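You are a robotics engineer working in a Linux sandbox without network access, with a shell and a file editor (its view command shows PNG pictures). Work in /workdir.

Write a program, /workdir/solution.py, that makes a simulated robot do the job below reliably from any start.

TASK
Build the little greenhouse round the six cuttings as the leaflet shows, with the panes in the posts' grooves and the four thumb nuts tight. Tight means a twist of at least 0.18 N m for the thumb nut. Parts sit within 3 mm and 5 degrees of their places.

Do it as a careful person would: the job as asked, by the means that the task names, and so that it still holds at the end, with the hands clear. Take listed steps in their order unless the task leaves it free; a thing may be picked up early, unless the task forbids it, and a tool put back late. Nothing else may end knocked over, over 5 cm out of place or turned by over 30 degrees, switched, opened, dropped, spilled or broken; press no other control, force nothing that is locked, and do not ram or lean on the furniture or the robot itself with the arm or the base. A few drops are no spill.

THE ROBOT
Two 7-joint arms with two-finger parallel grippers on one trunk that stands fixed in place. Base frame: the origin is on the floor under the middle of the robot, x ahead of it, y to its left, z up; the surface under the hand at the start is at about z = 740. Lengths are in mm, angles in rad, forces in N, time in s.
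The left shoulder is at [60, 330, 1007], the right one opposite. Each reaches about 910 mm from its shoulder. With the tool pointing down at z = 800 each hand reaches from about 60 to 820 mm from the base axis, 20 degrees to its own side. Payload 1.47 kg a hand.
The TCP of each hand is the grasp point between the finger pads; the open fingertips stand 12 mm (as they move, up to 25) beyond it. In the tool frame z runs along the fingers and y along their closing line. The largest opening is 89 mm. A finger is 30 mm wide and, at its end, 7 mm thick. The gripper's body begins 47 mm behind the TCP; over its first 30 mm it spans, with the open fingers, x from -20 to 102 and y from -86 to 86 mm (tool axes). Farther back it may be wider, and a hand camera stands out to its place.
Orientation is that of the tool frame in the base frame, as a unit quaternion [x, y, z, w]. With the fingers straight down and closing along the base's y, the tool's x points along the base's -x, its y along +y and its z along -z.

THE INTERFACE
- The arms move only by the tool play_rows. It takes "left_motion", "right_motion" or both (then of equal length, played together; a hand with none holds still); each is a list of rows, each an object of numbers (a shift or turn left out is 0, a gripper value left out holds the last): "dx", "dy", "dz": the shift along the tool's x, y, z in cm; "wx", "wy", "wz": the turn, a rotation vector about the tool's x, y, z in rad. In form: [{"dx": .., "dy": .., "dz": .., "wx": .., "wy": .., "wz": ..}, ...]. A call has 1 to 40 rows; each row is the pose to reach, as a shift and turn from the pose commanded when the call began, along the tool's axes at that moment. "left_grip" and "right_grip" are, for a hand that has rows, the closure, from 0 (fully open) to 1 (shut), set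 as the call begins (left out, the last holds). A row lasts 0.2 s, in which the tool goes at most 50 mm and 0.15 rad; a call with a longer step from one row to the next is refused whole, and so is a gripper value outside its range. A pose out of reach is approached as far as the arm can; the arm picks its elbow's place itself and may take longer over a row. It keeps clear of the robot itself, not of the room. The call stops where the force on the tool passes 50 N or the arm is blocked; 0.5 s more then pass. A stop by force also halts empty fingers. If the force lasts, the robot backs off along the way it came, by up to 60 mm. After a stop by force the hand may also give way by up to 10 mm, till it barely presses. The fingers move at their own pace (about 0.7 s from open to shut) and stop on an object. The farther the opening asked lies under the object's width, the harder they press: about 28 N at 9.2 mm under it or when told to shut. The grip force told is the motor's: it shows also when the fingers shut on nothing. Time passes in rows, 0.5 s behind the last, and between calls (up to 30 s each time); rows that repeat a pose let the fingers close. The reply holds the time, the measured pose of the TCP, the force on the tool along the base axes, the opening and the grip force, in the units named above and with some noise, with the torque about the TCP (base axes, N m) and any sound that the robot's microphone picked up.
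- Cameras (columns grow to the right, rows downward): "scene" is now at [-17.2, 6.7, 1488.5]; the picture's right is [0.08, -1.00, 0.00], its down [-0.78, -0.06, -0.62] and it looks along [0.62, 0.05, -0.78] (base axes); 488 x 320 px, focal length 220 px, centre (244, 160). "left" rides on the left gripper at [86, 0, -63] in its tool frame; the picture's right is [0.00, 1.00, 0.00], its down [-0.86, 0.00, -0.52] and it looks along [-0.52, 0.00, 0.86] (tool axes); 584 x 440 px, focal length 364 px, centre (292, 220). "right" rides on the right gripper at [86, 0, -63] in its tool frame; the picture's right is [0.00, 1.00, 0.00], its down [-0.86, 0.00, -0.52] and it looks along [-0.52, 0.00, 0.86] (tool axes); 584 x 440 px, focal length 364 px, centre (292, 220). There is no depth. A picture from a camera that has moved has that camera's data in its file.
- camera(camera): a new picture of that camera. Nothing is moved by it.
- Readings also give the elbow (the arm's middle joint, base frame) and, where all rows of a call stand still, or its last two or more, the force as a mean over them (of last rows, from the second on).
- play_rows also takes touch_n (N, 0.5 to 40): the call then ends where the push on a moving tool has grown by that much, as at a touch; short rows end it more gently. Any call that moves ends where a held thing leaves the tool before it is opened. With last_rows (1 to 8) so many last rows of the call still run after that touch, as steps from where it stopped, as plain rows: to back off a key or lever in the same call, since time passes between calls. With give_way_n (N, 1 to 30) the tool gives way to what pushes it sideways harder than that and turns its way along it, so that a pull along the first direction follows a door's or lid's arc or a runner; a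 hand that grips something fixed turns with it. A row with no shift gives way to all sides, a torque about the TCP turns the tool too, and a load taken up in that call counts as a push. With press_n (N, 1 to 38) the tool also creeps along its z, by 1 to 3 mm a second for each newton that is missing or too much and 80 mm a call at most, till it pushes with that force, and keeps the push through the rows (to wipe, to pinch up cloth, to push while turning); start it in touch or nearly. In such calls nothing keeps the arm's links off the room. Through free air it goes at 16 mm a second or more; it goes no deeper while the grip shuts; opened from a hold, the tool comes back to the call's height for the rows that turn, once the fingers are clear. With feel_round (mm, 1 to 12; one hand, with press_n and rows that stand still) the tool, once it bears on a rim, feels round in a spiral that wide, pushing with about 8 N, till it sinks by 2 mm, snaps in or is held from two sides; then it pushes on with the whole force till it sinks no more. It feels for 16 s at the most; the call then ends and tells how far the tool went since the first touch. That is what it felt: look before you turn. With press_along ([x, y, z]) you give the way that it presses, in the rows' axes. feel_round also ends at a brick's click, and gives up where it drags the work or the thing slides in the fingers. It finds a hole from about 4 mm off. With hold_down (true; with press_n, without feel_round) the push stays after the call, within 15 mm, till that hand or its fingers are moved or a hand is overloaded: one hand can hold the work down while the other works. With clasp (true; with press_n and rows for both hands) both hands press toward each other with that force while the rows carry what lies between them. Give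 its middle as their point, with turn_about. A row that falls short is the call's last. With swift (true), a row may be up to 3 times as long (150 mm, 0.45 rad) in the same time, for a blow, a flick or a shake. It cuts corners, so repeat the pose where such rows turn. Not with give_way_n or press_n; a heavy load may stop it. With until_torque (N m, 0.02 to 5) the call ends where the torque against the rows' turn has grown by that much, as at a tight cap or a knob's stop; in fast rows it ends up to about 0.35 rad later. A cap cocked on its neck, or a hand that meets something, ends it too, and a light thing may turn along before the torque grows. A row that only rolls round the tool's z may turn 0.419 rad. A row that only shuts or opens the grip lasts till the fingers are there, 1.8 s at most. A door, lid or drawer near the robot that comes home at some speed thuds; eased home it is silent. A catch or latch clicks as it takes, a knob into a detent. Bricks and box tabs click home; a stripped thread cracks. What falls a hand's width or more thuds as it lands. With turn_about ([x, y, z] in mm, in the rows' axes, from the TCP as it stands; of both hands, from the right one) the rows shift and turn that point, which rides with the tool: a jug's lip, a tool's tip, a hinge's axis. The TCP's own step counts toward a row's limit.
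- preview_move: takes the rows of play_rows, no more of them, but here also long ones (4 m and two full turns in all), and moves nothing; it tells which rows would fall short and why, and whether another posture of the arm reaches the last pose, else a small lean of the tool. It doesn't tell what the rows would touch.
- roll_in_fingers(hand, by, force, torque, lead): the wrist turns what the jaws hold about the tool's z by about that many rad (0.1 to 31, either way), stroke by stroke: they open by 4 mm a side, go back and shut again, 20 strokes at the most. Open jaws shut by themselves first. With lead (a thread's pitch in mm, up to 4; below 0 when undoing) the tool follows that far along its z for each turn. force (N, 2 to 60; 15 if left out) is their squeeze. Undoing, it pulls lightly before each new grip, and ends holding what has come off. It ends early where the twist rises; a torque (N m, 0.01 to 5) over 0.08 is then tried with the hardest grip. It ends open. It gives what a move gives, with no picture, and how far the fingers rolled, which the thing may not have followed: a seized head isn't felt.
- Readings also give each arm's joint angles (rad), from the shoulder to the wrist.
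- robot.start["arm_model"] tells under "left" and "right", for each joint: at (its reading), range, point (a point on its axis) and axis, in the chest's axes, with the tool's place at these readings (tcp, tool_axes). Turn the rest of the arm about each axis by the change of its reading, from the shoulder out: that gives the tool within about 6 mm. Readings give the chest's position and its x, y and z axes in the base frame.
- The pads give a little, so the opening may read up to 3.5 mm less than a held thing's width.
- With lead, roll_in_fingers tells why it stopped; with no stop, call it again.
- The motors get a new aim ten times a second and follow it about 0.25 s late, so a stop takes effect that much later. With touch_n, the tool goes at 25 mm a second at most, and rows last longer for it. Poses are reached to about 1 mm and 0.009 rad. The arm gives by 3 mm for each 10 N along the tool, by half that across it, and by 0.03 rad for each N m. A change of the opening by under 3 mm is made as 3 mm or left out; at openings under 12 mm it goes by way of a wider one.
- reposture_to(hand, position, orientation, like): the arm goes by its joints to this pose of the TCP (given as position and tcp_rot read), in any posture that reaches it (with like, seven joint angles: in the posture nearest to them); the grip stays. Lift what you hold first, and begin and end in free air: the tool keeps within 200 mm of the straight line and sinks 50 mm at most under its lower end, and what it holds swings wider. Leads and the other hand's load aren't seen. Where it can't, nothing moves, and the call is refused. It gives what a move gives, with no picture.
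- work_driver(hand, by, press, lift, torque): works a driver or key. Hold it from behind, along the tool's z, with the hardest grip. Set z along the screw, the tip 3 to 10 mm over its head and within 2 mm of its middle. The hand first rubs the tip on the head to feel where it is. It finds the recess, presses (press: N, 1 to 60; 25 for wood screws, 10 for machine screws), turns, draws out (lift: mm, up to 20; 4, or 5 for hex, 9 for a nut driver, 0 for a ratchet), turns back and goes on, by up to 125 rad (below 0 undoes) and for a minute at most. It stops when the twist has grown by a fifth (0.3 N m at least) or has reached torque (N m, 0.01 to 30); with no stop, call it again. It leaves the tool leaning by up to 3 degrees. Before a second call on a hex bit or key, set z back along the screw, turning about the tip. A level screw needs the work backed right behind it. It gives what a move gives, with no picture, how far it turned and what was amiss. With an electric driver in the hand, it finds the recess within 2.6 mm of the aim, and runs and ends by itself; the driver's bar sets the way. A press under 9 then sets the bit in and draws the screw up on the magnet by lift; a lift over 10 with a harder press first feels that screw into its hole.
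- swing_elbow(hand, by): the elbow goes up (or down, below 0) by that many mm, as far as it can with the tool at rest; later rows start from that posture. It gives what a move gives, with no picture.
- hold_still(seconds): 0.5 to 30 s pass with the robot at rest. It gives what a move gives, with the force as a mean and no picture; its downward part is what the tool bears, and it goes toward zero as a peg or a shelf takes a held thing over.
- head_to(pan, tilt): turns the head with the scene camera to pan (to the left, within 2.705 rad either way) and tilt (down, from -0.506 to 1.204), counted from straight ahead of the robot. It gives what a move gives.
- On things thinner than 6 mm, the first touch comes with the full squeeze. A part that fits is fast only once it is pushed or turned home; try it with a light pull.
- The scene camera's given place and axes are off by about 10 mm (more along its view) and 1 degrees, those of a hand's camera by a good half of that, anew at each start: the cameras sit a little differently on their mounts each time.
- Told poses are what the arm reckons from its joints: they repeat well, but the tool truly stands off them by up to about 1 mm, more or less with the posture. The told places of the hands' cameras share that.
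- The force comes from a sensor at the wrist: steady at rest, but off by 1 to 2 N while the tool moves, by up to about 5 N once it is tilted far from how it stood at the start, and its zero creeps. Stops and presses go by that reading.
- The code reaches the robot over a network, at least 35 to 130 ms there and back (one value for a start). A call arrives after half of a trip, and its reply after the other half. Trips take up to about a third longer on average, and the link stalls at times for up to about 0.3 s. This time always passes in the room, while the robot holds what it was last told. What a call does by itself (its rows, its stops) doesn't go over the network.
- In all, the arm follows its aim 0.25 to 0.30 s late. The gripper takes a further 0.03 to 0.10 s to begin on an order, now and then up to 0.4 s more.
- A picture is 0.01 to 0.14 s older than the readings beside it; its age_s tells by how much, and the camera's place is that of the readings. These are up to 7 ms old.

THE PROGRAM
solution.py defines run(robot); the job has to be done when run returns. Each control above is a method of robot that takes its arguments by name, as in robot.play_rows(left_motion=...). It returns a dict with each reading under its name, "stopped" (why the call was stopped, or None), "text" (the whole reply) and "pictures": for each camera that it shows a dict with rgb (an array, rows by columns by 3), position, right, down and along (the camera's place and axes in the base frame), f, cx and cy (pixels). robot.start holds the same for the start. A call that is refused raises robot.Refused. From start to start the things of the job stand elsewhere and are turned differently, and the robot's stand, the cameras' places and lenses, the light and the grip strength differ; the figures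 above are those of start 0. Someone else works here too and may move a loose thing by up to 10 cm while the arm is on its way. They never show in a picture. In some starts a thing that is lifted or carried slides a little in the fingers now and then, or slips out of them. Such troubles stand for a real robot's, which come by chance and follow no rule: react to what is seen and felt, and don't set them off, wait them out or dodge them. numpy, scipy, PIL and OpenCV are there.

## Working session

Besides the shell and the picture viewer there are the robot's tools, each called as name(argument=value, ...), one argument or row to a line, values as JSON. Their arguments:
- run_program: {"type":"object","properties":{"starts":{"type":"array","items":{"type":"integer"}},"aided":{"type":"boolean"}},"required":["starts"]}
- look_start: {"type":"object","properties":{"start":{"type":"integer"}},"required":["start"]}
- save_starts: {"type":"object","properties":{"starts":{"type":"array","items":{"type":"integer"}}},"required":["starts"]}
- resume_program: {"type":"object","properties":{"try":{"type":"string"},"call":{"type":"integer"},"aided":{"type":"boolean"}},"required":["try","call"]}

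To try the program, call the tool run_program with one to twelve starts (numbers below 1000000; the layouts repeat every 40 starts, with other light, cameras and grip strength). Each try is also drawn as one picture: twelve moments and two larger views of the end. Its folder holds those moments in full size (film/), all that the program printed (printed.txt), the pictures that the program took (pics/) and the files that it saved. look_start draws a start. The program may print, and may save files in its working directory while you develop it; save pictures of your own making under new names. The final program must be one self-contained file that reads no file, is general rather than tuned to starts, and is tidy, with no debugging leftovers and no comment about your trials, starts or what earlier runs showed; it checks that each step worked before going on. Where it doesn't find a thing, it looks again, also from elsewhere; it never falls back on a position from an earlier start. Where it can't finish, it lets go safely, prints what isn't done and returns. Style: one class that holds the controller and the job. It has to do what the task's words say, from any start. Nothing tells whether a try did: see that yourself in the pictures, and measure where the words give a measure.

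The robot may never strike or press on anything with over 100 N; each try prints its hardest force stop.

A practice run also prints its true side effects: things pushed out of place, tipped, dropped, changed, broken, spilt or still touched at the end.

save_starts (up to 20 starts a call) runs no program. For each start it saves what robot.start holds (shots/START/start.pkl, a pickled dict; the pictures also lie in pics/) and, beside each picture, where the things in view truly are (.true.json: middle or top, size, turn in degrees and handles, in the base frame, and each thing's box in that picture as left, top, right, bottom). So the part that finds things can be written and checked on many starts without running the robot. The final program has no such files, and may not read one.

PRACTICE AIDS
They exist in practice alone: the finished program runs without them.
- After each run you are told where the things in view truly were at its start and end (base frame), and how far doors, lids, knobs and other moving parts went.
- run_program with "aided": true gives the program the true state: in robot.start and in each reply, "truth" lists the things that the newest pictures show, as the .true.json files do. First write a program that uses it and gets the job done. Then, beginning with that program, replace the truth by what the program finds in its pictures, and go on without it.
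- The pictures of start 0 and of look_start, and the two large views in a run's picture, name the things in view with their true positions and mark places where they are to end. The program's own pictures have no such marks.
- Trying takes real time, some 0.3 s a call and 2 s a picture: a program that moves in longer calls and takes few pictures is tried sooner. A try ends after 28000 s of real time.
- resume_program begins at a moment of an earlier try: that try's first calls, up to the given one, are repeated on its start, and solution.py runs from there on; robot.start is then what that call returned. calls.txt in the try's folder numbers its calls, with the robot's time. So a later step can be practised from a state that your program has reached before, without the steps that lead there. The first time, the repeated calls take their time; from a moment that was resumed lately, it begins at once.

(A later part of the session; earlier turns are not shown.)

run_program(
  starts=[480,481,482,483,484,485,486,487,488,489],
)

```text
start 480: the program ran to its end; ended at 1750 s after 644 calls; force stops 0; side effects: none; picture: runs/061_start480/film.png
truly, at the start (base frame, mm): cocoon cutting middle [448.0, -222.0, 791.0], turned -71.0 degrees; cocoon cutting middle [605.0, -443.0, 773.0], turned -92.0 degrees; cocoon cutting middle [647.0, -115.0, 791.0], turned -80.0 degrees; cocoon cutting middle [451.0, -321.0, 791.0], turned -171.0 degrees; cocoon cutting middle [535.0, -281.0, 791.0], turned 105.0 degrees; cocoon cutting middle [782.0, -262.0, 791.0], turned -102.0 degrees; corner post middle [480.0, 470.0, 799.0], turned 0.0 degrees; corner post middle [480.0, 408.0, 799.0], turned -180.0 degrees; corner post middle [480.0, 346.0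, 799.0], turned -90.0 degrees; corner post middle [480.0, 284.0, 799.0], turned 90.0 degrees; long pane middle [735.0, -235.0, 796.0], turned -90.0 degrees; long pane middle [690.0, -235.0, 796.0], turned -90.0 degrees; short pane middle [645.0, -235.0, 796.0], turned -90.0 degrees; short pane middle [600.0, -235.0, 796.0], turned -90.0 degrees; greenhouse roof middle [645.0, 451.0, 765.0], turned -118.0 degrees; thumb nut middle [402.0, 78.0, 751.0], turned 154.0 degrees
truly, at the end (base frame, mm): cocoon cutting middle [585.0, 64.0, 805.0], turned -90.0 degrees; cocoon cutting middle [647.0, 122.0, 805.0], turned -90.0 degrees; cocoon cutting middle [647.0, 7.0, 805.0], turned -90.0 degrees; cocoon cutting middle [646.0, 65.0, 805.0], turned 180.0 degrees; cocoon cutting middle [584.0, 123.0, 805.0], turned -180.0 degrees; cocoon cutting middle [583.0, 7.0, 805.0], turned 0.0 degrees; corner post middle [540.0, -38.0, 816.0], turned 0.0 degrees; corner post middle [540.0, 168.0, 816.0], turned -90.0 degrees; long pane middle [690.0, 65.0, 818.0], turned -90.0 degrees; long pane middle [541.0, 65.0, 818.0], turned -90.0 degrees; short pane middle [616.0, 169.0, 818.0], turned 0.0 degrees; short pane middle [615.0, -38.0, 818.0], turned -180.0 degrees; greenhouse roof middle [614.0, 64.0, 882.0], turned -90.0 degrees; thumb nut middle [690.0, -39.0, 882.0], turned -26.0 degrees; thumb nut middle [690.0, 167.0, 882.0], turned 115.0 degrees; thumb nut middle [540.0, -39.0, 882.0], turned 70.0 degrees
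The greenhouse is built and its four nuts are tight.

start 481: the program ran to its end; ended at 3636 s after 2120 calls; force stops 0; side effects: none; picture: runs/061_start481/film.png
truly, at the start (base frame, mm): cocoon cutting middle [556.0, -28.0, 791.0], turned 178.0 degrees; cocoon cutting middle [556.0, -329.0, 791.0], turned -105.0 degrees; cocoon cutting middle [721.0, -412.0, 791.0], turned 66.0 degrees; cocoon cutting middle [529.0, -484.0, 763.0], turned -94.0 degrees; cocoon cutting middle [640.0, -413.0, 791.0], turned -66.0 degrees; cocoon cutting middle [716.0, -160.0, 791.0], turned -36.0 degrees; corner post middle [580.0, 420.0, 799.0], turned 0.0 degrees; corner post middle [580.0, 358.0, 799.0], turned -180.0 degrees; corner post middle [580.0, 296.0, 799.0], turned -90.0 degrees; corner post middle [580.0, 234.0, 799.0], turned 90.0 degrees; long pane middle [835.0, -285.0, 796.0], turned -90.0 degrees; long pane middle [790.0, -285.0, 796.0], turned -90.0 degrees; short pane middle [745.0, -285.0, 796.0], turned -90.0 degrees; short pane middle [700.0, -285.0, 796.0], turned -90.0 degrees; greenhouse roof middle [757.0, 371.0, 765.0], turned 82.0 degrees; thumb nut middle [592.0, 150.0, 755.0], turned 94.0 degrees
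truly, at the end (base frame, mm): cocoon cutting middle [590.0, 16.0, 805.0], turned 180.0 degrees; cocoon cutting middle [652.0, 17.0, 805.0], turned -90.0 degrees; cocoon cutting middle [652.0, -42.0, 805.0], turned -90.0 degrees; cocoon cutting middle [569.0, -194.0, 772.0], turned -176.0 degrees; cocoon cutting middle [589.0, 74.0, 805.0], turned 0.0 degrees; cocoon cutting middle [590.0, -41.0, 805.0], turned -1.0 degrees; corner post middle [580.0, 420.0, 799.0], turned 0.0 degrees; corner post middle [580.0, 358.0, 799.0], turned -180.0 degrees; corner post middle [580.0, 296.0, 799.0], turned -90.0 degrees; corner post middle [580.0, 234.0, 799.0], turned 90.0 degrees; long pane middle [835.0, -285.0, 796.0], turned -90.0 degrees; long pane middle [790.0, -285.0, 796.0], turned -90.0 degrees; short pane middle [745.0, -285.0, 796.0], turned -90.0 degrees; short pane middle [700.0, -285.0, 796.0], turned -90.0 degrees; greenhouse roof middle [757.0, 371.0, 765.0], turned 82.0 degrees; thumb nut middle [655.0, 208.0, 755.0], turned 141.0 degrees
Setback: a cutting is not where it was
Setback: a cutting was not found
Setback: a cutting was not found
Setback: a cutting was not found
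Setback: a cutting was not found
Setback: a cutting was not found
Setback: a cutting was not found
Setback: a cutting was not found
Setback: a cutting was not found
Setback: a cutting was not found
Setback: a cutting was not found
Setback: a cutting was not found
Setback: a cutting was not found
Setback: a cutting was not found
Setback: a cutting was not found
Setback: a cutting was not found
Setback: a cutting was not found
Stopped: a cutting was not found
Not done: 1 x cutting
Not done: 4 x post
Not done: 2 x short pane
Not done: 2 x long pane
Not done: 1 x roof
Not done: 4 x thumb nut

start 482: the program ran to its end; ended at 1952 s after 791 calls; force stops 0; side effects: none; picture: runs/061_start482/film.png
truly, at the start (base frame, mm): cocoon cutting middle [535.0, -75.0, 791.0], turned -74.0 degrees; cocoon cutting middle [555.0, -240.0, 791.0], turned 0.0 degrees; cocoon cutting middle [533.0, -413.0, 785.0], turned 21.0 degrees; cocoon cutting middle [676.0, -117.0, 791.0], turned 179.0 degrees; cocoon cutting middle [606.0, -371.0, 791.0], turned 76.0 degrees; cocoon cutting middle [686.0, -354.0, 791.0], turned 76.0 degrees; corner post middle [580.0, 470.0, 799.0], turned 0.0 degrees; corner post middle [580.0, 408.0, 799.0], turned -180.0 degrees; corner post middle [580.0, 346.0, 799.0], turned -90.0 degrees; corner post middle [580.0, 284.0, 799.0], turned 90.0 degrees; long pane middle [835.0, -235.0, 796.0], turned -90.0 degrees; long pane middle [790.0, -235.0, 796.0], turned -90.0 degrees; short pane middle [745.0, -235.0, 796.0], turned -90.0 degrees; short pane middle [700.0, -235.0, 796.0], turned -90.0 degrees; greenhouse roof middle [764.0, 457.0, 765.0], turned 4.0 degrees; thumb nut middle [744.0, 320.0, 755.0], turned -111.0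 degrees
truly, at the end (base frame, mm): cocoon cutting middle [685.0, 63.0, 805.0], turned 0.0 degrees; cocoon cutting middle [683.0, 123.0, 805.0], turned 90.0 degrees; cocoon cutting middle [746.0, 121.0, 805.0], turned -91.0 degrees; cocoon cutting middle [683.0, 6.0, 805.0], turned 0.0 degrees; cocoon cutting middle [745.0, 63.0, 805.0], turned 89.0 degrees; cocoon cutting middle [746.0, 7.0, 805.0], turned -90.0 degrees; corner post middle [639.0, -38.0, 816.0], turned -1.0 degrees; corner post middle [791.0, 166.0, 816.0], turned 180.0 degrees; corner post middle [641.0, 167.0, 816.0], turned -90.0 degrees; corner post middle [789.0, -40.0, 816.0], turned 89.0 degrees; long pane middle [790.0, 63.0, 818.0], turned -91.0 degrees; long pane middle [640.0, 65.0, 818.0], turned 89.0 degrees; short pane middle [717.0, 167.0, 818.0], turned 180.0 degrees; short pane middle [714.0, -39.0, 818.0], turned 179.0 degrees; greenhouse roof middle [715.0, 65.0, 882.0], turned -90.0 degrees; thumb nut middle [640.0, 168.0, 882.0], turned -158.0 degrees
Setback: a long pane slipped out
Setback: a thumb nut is not where it was
The greenhouse is built and its four nuts are tight.

start 483: the program ran to its end; ended at 2066 s after 852 calls; force stops 0; side effects: none; picture: runs/061_start483/film.png
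truly, at the start (base frame, mm): cocoon cutting middle [546.0, -219.0, 791.0], turned 6.0 degrees; cocoon cutting middle [569.0, -318.0, 791.0], turned -103.0 degrees; cocoon cutting middle [739.0, -399.0, 791.0], turned 53.0 degrees; cocoon cutting middle [678.0, -179.0, 791.0], turned -9.0 degrees; cocoon cutting middle [541.0, -486.0, 763.0], turned 94.0 degrees; cocoon cutting middle [636.0, -288.0, 791.0], turned -83.0 degrees; corner post middle [580.0, 420.0, 799.0], turned 0.0 degrees; corner post middle [580.0, 358.0, 799.0], turned -180.0 degrees; corner post middle [580.0, 296.0, 799.0], turned -90.0 degrees; corner post middle [580.0, 234.0, 799.0], turned 90.0 degrees; long pane middle [835.0, -285.0, 796.0], turned -90.0 degrees; long pane middle [790.0, -285.0, 796.0], turned -90.0 degrees; short pane middle [745.0, -285.0, 796.0], turned -90.0 degrees; short pane middle [700.0, -285.0, 796.0], turned -90.0 degrees; greenhouse roof middle [733.0, 244.0, 765.0], turned -1.0 degrees; thumb nut middle [503.0, -82.0, 751.0], turned 101.0 degrees
truly, at the end (base frame, mm): cocoon cutting middle [686.0, 13.0, 805.0], turned 0.0 degrees; cocoon cutting middle [749.0, 12.0, 805.0], turned -90.0 degrees; cocoon cutting middle [748.0, -46.0, 805.0], turned 90.0 degrees; cocoon cutting middle [685.0, -45.0, 805.0], turned 89.0 degrees; cocoon cutting middle [748.0, 71.0, 805.0], turned -90.0 degrees; cocoon cutting middle [685.0, 72.0, 805.0], turned 0.0 degrees; corner post middle [642.0, -91.0, 816.0], turned 0.0 degrees; corner post middle [793.0, 116.0, 816.0], turned 180.0 degrees; corner post middle [642.0, 116.0, 816.0], turned -90.0 degrees; corner post middle [792.0, -90.0, 816.0], turned 90.0 degrees; long pane middle [792.0, 13.0, 818.0], turned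 -90.0 degrees; long pane middle [642.0, 13.0, 818.0], turned 90.0 degrees; short pane middle [718.0, 116.0, 818.0], turned 180.0 degrees; short pane middle [718.0, -91.0, 818.0], turned -180.0 degrees; greenhouse roof middle [717.0, 14.0, 882.0], turned 90.0 degrees; thumb nut middle [792.0, -90.0, 882.0], turned 106.0 degrees
Setback: a thumb nut slipped out
Setback: a thumb nut slipped out
Setback: a thumb nut slipped out
Setback: the left hand did not arrive (no clear way)
The greenhouse is built and its four nuts are tight.

start 484: the program ran to its end; ended at 1748 s after 659 calls; force stops 0; side effects: none; picture: runs/061_start484/film.png
truly, at the start (base frame, mm): cocoon cutting middle [679.0, -543.0, 772.0], turned -86.0 degrees; cocoon cutting middle [539.0, -186.0, 791.0], turned -118.0 degrees; cocoon cutting middle [570.0, -452.0, 791.0], turned -180.0 degrees; cocoon cutting middle [648.0, -218.0, 791.0], turned -56.0 degrees; cocoon cutting middle [568.0, -348.0, 791.0], turned -79.0 degrees; cocoon cutting middle [555.0, -266.0, 791.0], turned -19.0 degrees; corner post middle [580.0, 370.0, 799.0], turned 0.0 degrees; corner post middle [580.0, 308.0, 799.0], turned -180.0 degrees; corner post middle [580.0, 246.0, 799.0], turned -90.0 degrees; corner post middle [580.0, 184.0, 799.0], turned 90.0 degrees; long pane middle [835.0, -335.0, 796.0], turned -90.0 degrees; long pane middle [790.0, -335.0, 796.0], turned -90.0 degrees; short pane middle [745.0, -335.0, 796.0], turned -90.0 degrees; short pane middle [700.0, -335.0, 796.0], turned -90.0 degrees; greenhouse roof middle [758.0, 361.0, 765.0], turned -16.0 degrees; thumb nut middle [545.0, -28.0, 755.0], turned 104.0 degrees
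truly, at the end (base frame, mm): cocoon cutting middle [685.0, -92.0, 805.0], turned 180.0 degrees; cocoon cutting middle [686.0, -36.0, 805.0], turned -90.0 degrees; cocoon cutting middle [747.0, -34.0, 805.0], turned 180.0 degrees; cocoon cutting middle [747.0, 23.0, 805.0], turned 90.0 degrees; cocoon cutting middle [747.0, -93.0, 805.0], turned 0.0 degrees; cocoon cutting middle [683.0, 23.0, 805.0], turned 90.0 degrees; corner post middle [641.0, -139.0, 816.0], turned 0.0 degrees; corner post middle [790.0, 68.0, 816.0], turned 180.0 degrees; corner post middle [641.0, 68.0, 816.0], turned -90.0 degrees; long pane middle [790.0, -34.0, 818.0], turned 90.0 degrees; long pane middle [640.0, -36.0, 818.0], turned -90.0 degrees; short pane middle [716.0, 68.0, 818.0], turned 0.0 degrees; greenhouse roof middle [716.0, -35.0, 882.0], turned -90.0 degrees; thumb nut middle [640.0, 68.0, 882.0], turned 110.0 degrees; thumb nut middle [790.0, 68.0, 882.0], turned -149.0 degrees
The greenhouse is built and its four nuts are tight.

start 485: the program ran to its end; ended at 1889 s after 713 calls; force stops 0; side effects: none; picture: runs/061_start485/film.png
truly, at the start (base frame, mm): cocoon cutting middle [595.0, -404.0, 791.0], turned -163.0 degrees; cocoon cutting middle [702.0, -223.0, 791.0], turned 16.0 degrees; cocoon cutting middle [558.0, -503.0, 787.0], turned 141.0 degrees; cocoon cutting middle [620.0, -216.0, 791.0], turned 178.0 degrees; cocoon cutting middle [563.0, -321.0, 791.0], turned -157.0 degrees; cocoon cutting middle [702.0, -467.0, 791.0], turned -56.0 degrees; corner post middle [580.0, 370.0, 799.0], turned 0.0 degrees; corner post middle [580.0, 308.0, 799.0], turned 180.0 degrees; corner post middle [580.0, 246.0, 799.0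], turned -90.0 degrees; corner post middle [580.0, 184.0, 799.0], turned 90.0 degrees; long pane middle [835.0, -335.0, 796.0], turned -90.0 degrees; long pane middle [790.0, -335.0, 796.0], turned -90.0 degrees; short pane middle [745.0, -335.0, 796.0], turned -90.0 degrees; short pane middle [700.0, -335.0, 796.0], turned -90.0 degrees; greenhouse roof middle [785.0, 326.0, 765.0], turned 159.0 degrees; thumb nut middle [520.0, 48.0, 755.0], turned -16.0 degrees
truly, at the end (base frame, mm): cocoon cutting middle [684.0, 23.0, 805.0], turned -90.0 degrees; cocoon cutting middle [747.0, 24.0, 805.0], turned 180.0 degrees; cocoon cutting middle [685.0, -92.0, 805.0], turned -90.0 degrees; cocoon cutting middle [686.0, -35.0, 805.0], turned -180.0 degrees; cocoon cutting middle [747.0, -34.0, 805.0], turned -180.0 degrees; cocoon cutting middle [748.0, -92.0, 805.0], turned 90.0 degrees; corner post middle [791.0, 68.0, 816.0], turned -180.0 degrees; corner post middle [641.0, 68.0, 816.0], turned -90.0 degrees; corner post middle [641.0, -138.0, 816.0], turned -1.0 degrees; long pane middle [791.0, -35.0, 818.0], turned -90.0 degrees; long pane middle [641.0, -35.0, 818.0], turned -90.0 degrees; short pane middle [717.0, 68.0, 818.0], turned 0.0 degrees; greenhouse roof middle [715.0, -35.0, 882.0], turned 90.0 degrees; thumb nut middle [641.0, -137.0, 882.0], turned -72.0 degrees; thumb nut middle [791.0, 69.0, 882.0], turned 147.0 degrees; thumb nut middle [641.0, 69.0, 882.0], turned -46.0 degrees
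Setback: the right hand did not arrive (no clear way)
The greenhouse is built and its four nuts are tight.

start 486: the program crashed; ended at 162 s after 83 calls; force stops 0; side effects: none; picture: runs/061_start486/film.png
truly, at the start (base frame, mm): cocoon cutting middle [476.0, 193.0, 791.0], turned 54.0 degrees; cocoon cutting middle [564.0, -210.0, 791.0], turned 77.0 degrees; cocoon cutting middle [513.0, -303.0, 791.0], turned -172.0 degrees; cocoon cutting middle [571.0, -70.0, 791.0], turned 78.0 degrees; cocoon cutting middle [660.0, -332.0, 791.0], turned -177.0 degrees; cocoon cutting middle [832.0, -192.0, 791.0], turned -76.0 degrees; corner post middle [530.0, 520.0, 799.0], turned 0.0 degrees; corner post middle [530.0, 458.0, 799.0], turned -180.0 degrees; corner post middle [530.0, 396.0, 799.0], turned -90.0 degrees; corner post middle [530.0, 334.0, 799.0], turned 90.0 degrees; long pane middle [785.0, -185.0, 796.0], turned -90.0 degrees; long pane middle [740.0, -185.0, 796.0], turned -90.0 degrees; short pane middle [695.0, -185.0, 796.0], turned -90.0 degrees; short pane middle [650.0, -185.0, 796.0], turned -90.0 degrees; greenhouse roof middle [707.0, 505.0, 765.0], turned 98.0 degrees; thumb nut middle [451.0, 335.0, 750.0], turned -108.0 degrees
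truly, at the end (base frame, mm): cocoon cutting middle [476.0, 193.0, 791.0], turned 54.0 degrees; cocoon cutting middle [564.0, -210.0, 791.0], turned 77.0 degrees; cocoon cutting middle [513.0, -303.0, 791.0], turned -172.0 degrees; cocoon cutting middle [571.0, -70.0, 791.0], turned 78.0 degrees; cocoon cutting middle [660.0, -332.0, 791.0], turned -177.0 degrees; cocoon cutting middle [832.0, -192.0, 791.0], turned -76.0 degrees; corner post middle [530.0, 520.0, 799.0], turned 0.0 degrees; corner post middle [530.0, 458.0, 799.0], turned -180.0 degrees; corner post middle [530.0, 396.0, 799.0], turned -90.0 degrees; corner post middle [530.0, 334.0, 799.0], turned 90.0 degrees; long pane middle [785.0, -185.0, 796.0], turned -90.0 degrees; long pane middle [740.0, -185.0, 796.0], turned -90.0 degrees; short pane middle [695.0, -185.0, 796.0], turned -90.0 degrees; short pane middle [650.0, -185.0, 796.0], turned -90.0 degrees; greenhouse roof middle [707.0, 505.0, 765.0], turned 98.0 degrees; thumb nut middle [451.0, 335.0, 750.0], turned -108.0 degrees
Traceback (most recent call last):
  File "solution.py", line 2447, in run
    stage()
    ~~~~~^^
  File "solution.py", line 1532, in survey
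    self.find_missing(views)
    ~~~~~~~~~~~~~~~~~^^^^^^^
  File "solution.py", line 1593, in find_missing
    self.find(order, views, low, high)
    ~~~~~~~~~^^^^^^^^^^^^^^^^^^^^^^^^^
  File "solution.py", line 1573, in find
    self.study(sort, places[0])
    ~~~~~~~~~~^^^^^^^^^^^^^^^^^
  File "solution.py", line 1581, in study
    fit_fallen(views, sort, place, known, blockers))
    ~~~~~~~~~~^^^^^^^^^^^^^^^^^^^^^^^^^^^^^^^^^^^^^
  File "solution.py", line 1060, in fit_fallen
    for score, T in fallen_guesses(views, sort, place[:2] - 130, place[:2] + 130, known)[:5]:
                    ~~~~~~~~~~~~~~^^^^^^^^^^^^^^^^^^^^^^^^^^^^^^^^^^^^^^^^^^^^^^^^^^^^^^
  File "solution.py", line 1051, in fallen_guesses
    scores = edginess(seeing(views, (a + b) / 2), points, sort.wire[:, 3:6] @ axes)
  File "solution.py", line 995, in edginess
    return (total / np.maximum(count, 3)).mean(1)
           ~~~~~~~~~~~~~~~~~~~~~~~~~~~~~~~~~~~^^^
numpy.exceptions.AxisError: axis 1 is out of bounds for array of dimension 0

start 487: the program ran to its end; ended at 2184 s after 937 calls; force stops 0; side effects: none; picture: runs/061_start487/film.png
truly, at the start (base frame, mm): cocoon cutting middle [481.0, -87.0, 791.0], turned 55.0 degrees; cocoon cutting middle [507.0, 18.0, 791.0], turned 117.0 degrees; cocoon cutting middle [679.0, -410.0, 786.0], turned 44.0 degrees; cocoon cutting middle [567.0, -131.0, 791.0], turned -3.0 degrees; cocoon cutting middle [852.0, -289.0, 791.0], turned 134.0 degrees; cocoon cutting middle [558.0, -347.0, 791.0], turned -76.0 degrees; corner post middle [530.0, 470.0, 799.0], turned 0.0 degrees; corner post middle [530.0, 408.0, 799.0], turned -180.0 degrees; corner post middle [530.0, 346.0, 799.0], turned -90.0 degrees; corner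 post middle [530.0, 284.0, 799.0], turned 90.0 degrees; long pane middle [785.0, -235.0, 796.0], turned -90.0 degrees; long pane middle [740.0, -235.0, 796.0], turned -90.0 degrees; short pane middle [695.0, -235.0, 796.0], turned -90.0 degrees; short pane middle [650.0, -235.0, 796.0], turned -90.0 degrees; greenhouse roof middle [702.0, 470.0, 765.0], turned 32.0 degrees; thumb nut middle [707.0, -104.0, 755.0], turned 120.0 degrees
truly, at the end (base frame, mm): cocoon cutting middle [697.0, 8.0, 805.0], turned -91.0 degrees; cocoon cutting middle [636.0, 66.0, 805.0], turned 180.0 degrees; cocoon cutting middle [697.0, 124.0, 805.0], turned 0.0 degrees; cocoon cutting middle [697.0, 66.0, 805.0], turned 0.0 degrees; cocoon cutting middle [634.0, 7.0, 805.0], turned 90.0 degrees; cocoon cutting middle [634.0, 125.0, 805.0], turned 0.0 degrees; corner post middle [590.0, -37.0, 816.0], turned 0.0 degrees; corner post middle [591.0, 170.0, 816.0], turned -90.0 degrees; long pane middle [742.0, 64.0, 818.0], turned -90.0 degrees; long pane middle [590.0, 68.0, 818.0], turned -90.0 degrees; short pane middle [668.0, 169.0, 818.0], turned -1.0 degrees; short pane middle [666.0, -37.0, 818.0], turned 180.0 degrees; greenhouse roof middle [665.0, 66.0, 882.0], turned 90.0 degrees; thumb nut middle [591.0, 169.0, 882.0], turned 135.0 degrees; thumb nut middle [741.0, 168.0, 882.0], turned 62.0 degrees; thumb nut middle [740.0, -38.0, 882.0], turned 91.0 degrees
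Setback: a cutting was not gripped
Setback: a cutting was not gripped
The greenhouse is built and its four nuts are tight.

start 488: the program ran to its end; ended at 1910 s after 692 calls; force stops 0; side effects: none; picture: runs/061_start488/film.png
truly, at the start (base frame, mm): cocoon cutting middle [496.0, -218.0, 791.0], turned 14.0 degrees; cocoon cutting middle [494.0, -545.0, 773.0], turned -92.0 degrees; cocoon cutting middle [665.0, -461.0, 791.0], turned 151.0 degrees; cocoon cutting middle [594.0, -315.0, 791.0], turned -67.0 degrees; cocoon cutting middle [480.0, -305.0, 791.0], turned 66.0 degrees; cocoon cutting middle [481.0, -407.0, 791.0], turned 161.0 degrees; corner post middle [530.0, 370.0, 799.0], turned 0.0 degrees; corner post middle [530.0, 308.0, 799.0], turned -180.0 degrees; corner post middle [530.0, 246.0, 799.0], turned -90.0 degrees; corner post middle [530.0, 184.0, 799.0], turned 90.0 degrees; long pane middle [785.0, -335.0, 796.0], turned -90.0 degrees; long pane middle [740.0, -335.0, 796.0], turned -90.0 degrees; short pane middle [695.0, -335.0, 796.0], turned -90.0 degrees; short pane middle [650.0, -335.0, 796.0], turned -90.0 degrees; greenhouse roof middle [731.0, 332.0, 765.0], turned -109.0 degrees; thumb nut middle [617.0, 122.0, 755.0], turned -15.0 degrees
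truly, at the end (base frame, mm): cocoon cutting middle [634.0, 23.0, 805.0], turned 90.0 degrees; cocoon cutting middle [635.0, -92.0, 805.0], turned -180.0 degrees; cocoon cutting middle [698.0, -92.0, 805.0], turned 0.0 degrees; cocoon cutting middle [696.0, 24.0, 805.0], turned 0.0 degrees; cocoon cutting middle [636.0, -35.0, 805.0], turned 90.0 degrees; cocoon cutting middle [698.0, -34.0, 805.0], turned -180.0 degrees; corner post middle [591.0, -138.0, 816.0], turned 1.0 degrees; corner post middle [741.0, 68.0, 816.0], turned -180.0 degrees; corner post middle [591.0, 68.0, 816.0], turned -90.0 degrees; corner post middle [742.0, -137.0, 816.0], turned 90.0 degrees; long pane middle [742.0, -35.0, 818.0], turned 90.0 degrees; long pane middle [591.0, -34.0, 818.0], turned 90.0 degrees; short pane middle [666.0, -137.0, 818.0], turned 0.0 degrees; greenhouse roof middle [665.0, -35.0, 882.0], turned -90.0 degrees; thumb nut middle [590.0, 68.0, 882.0], turned -41.0 degrees; thumb nut middle [741.0, -137.0, 882.0], turned 108.0 degrees
The greenhouse is built and its four nuts are tight.

start 489: the program ran to its end; ended at 2745 s after 1362 calls; force stops 0; side effects: none; picture: runs/061_start489/film.png
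truly, at the start (base frame, mm): cocoon cutting middle [541.0, -280.0, 791.0], turned -23.0 degrees; cocoon cutting middle [636.0, -414.0, 791.0], turned 91.0 degrees; cocoon cutting middle [563.0, -473.0, 791.0], turned -29.0 degrees; cocoon cutting middle [627.0, -220.0, 791.0], turned -19.0 degrees; cocoon cutting middle [722.0, -201.0, 791.0], turned 112.0 degrees; cocoon cutting middle [667.0, -513.0, 785.0], turned -35.0 degrees; corner post middle [580.0, 370.0, 799.0], turned 0.0 degrees; corner post middle [580.0, 308.0, 799.0], turned -180.0 degrees; corner post middle [580.0, 246.0, 799.0], turned -90.0 degrees; corner post middle [580.0, 184.0, 799.0], turned 90.0 degrees; long pane middle [835.0, -335.0, 796.0], turned -90.0 degrees; long pane middle [790.0, -335.0, 796.0], turned -90.0 degrees; short pane middle [745.0, -335.0, 796.0], turned -90.0 degrees; short pane middle [700.0, -335.0, 796.0], turned -90.0 degrees; greenhouse roof middle [722.0, 280.0, 765.0], turned -90.0 degrees; thumb nut middle [528.0, 149.0, 755.0], turned 163.0 degrees
truly, at the end (base frame, mm): cocoon cutting middle [663.0, 21.0, 805.0], turned -95.0 degrees; cocoon cutting middle [590.0, -88.0, 805.0], turned 85.0 degrees; cocoon cutting middle [600.0, 26.0, 805.0], turned 85.0 degrees; cocoon cutting middle [597.0, -32.0, 805.0], turned 175.0 degrees; cocoon cutting middle [653.0, -94.0, 805.0], turned -6.0 degrees; corner post middle [711.0, 62.0, 816.0], turned 175.0 degrees; corner post middle [561.0, 74.0, 816.0], turned -95.0 degrees; corner post middle [543.0, -131.0, 816.0], turned -5.0 degrees; long pane middle [702.0, -41.0, 818.0], turned -95.0 degrees; long pane middle [553.0, -28.0, 818.0], turned -95.0 degrees; short pane middle [637.0, 68.0, 818.0],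 turned -5.0 degrees; greenhouse roof middle [628.0, -34.0, 882.0], turned -95.0 degrees; thumb nut middle [687.0, 176.0, 755.0], turned -143.0 degrees; thumb nut middle [543.0, -130.0, 882.0], turned -4.0 degrees; thumb nut middle [561.0, 75.0, 882.0], turned -127.0 degrees
Setback: a cutting slipped out
Setback: a post slipped out
Setback: the right hand did not arrive (no clear way)
Setback: the base is not where it was
Setback: a thumb nut slipped out
Setback: the work makes no headway
Stopped: the work makes no headway
Not done: 1 x thumb nut
```

```bash
cd /workdir; wc -l src/*.py; cat build.sh mk.sh; ls runs | tail -12
```

```text
   257 src/a_geo.py
   370 src/b_parts.py
   524 src/c_sight.py
  1346 src/e_job.py
   182 src/z_dev.py
  2679 total
#!/bin/bash
cd /workdir; cat src/[a-z]_*.py > gh.py
cat src/[a-y]_*.py | grep -v '#D$' > final.py
#!/bin/bash
# mk.sh "args to dev_run"
cd /workdir; ./build.sh
cat > solution.py <<EOF2
import sys; sys.path.insert(0,'/workdir')
import gh
def run(robot): gh.dev_run(robot, $1)
EOF2
059_start436
060_start420
061_start480
061_start481
061_start482
061_start483
061_start484
061_start485
061_start486
061_start487
061_start488
061_start489
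```

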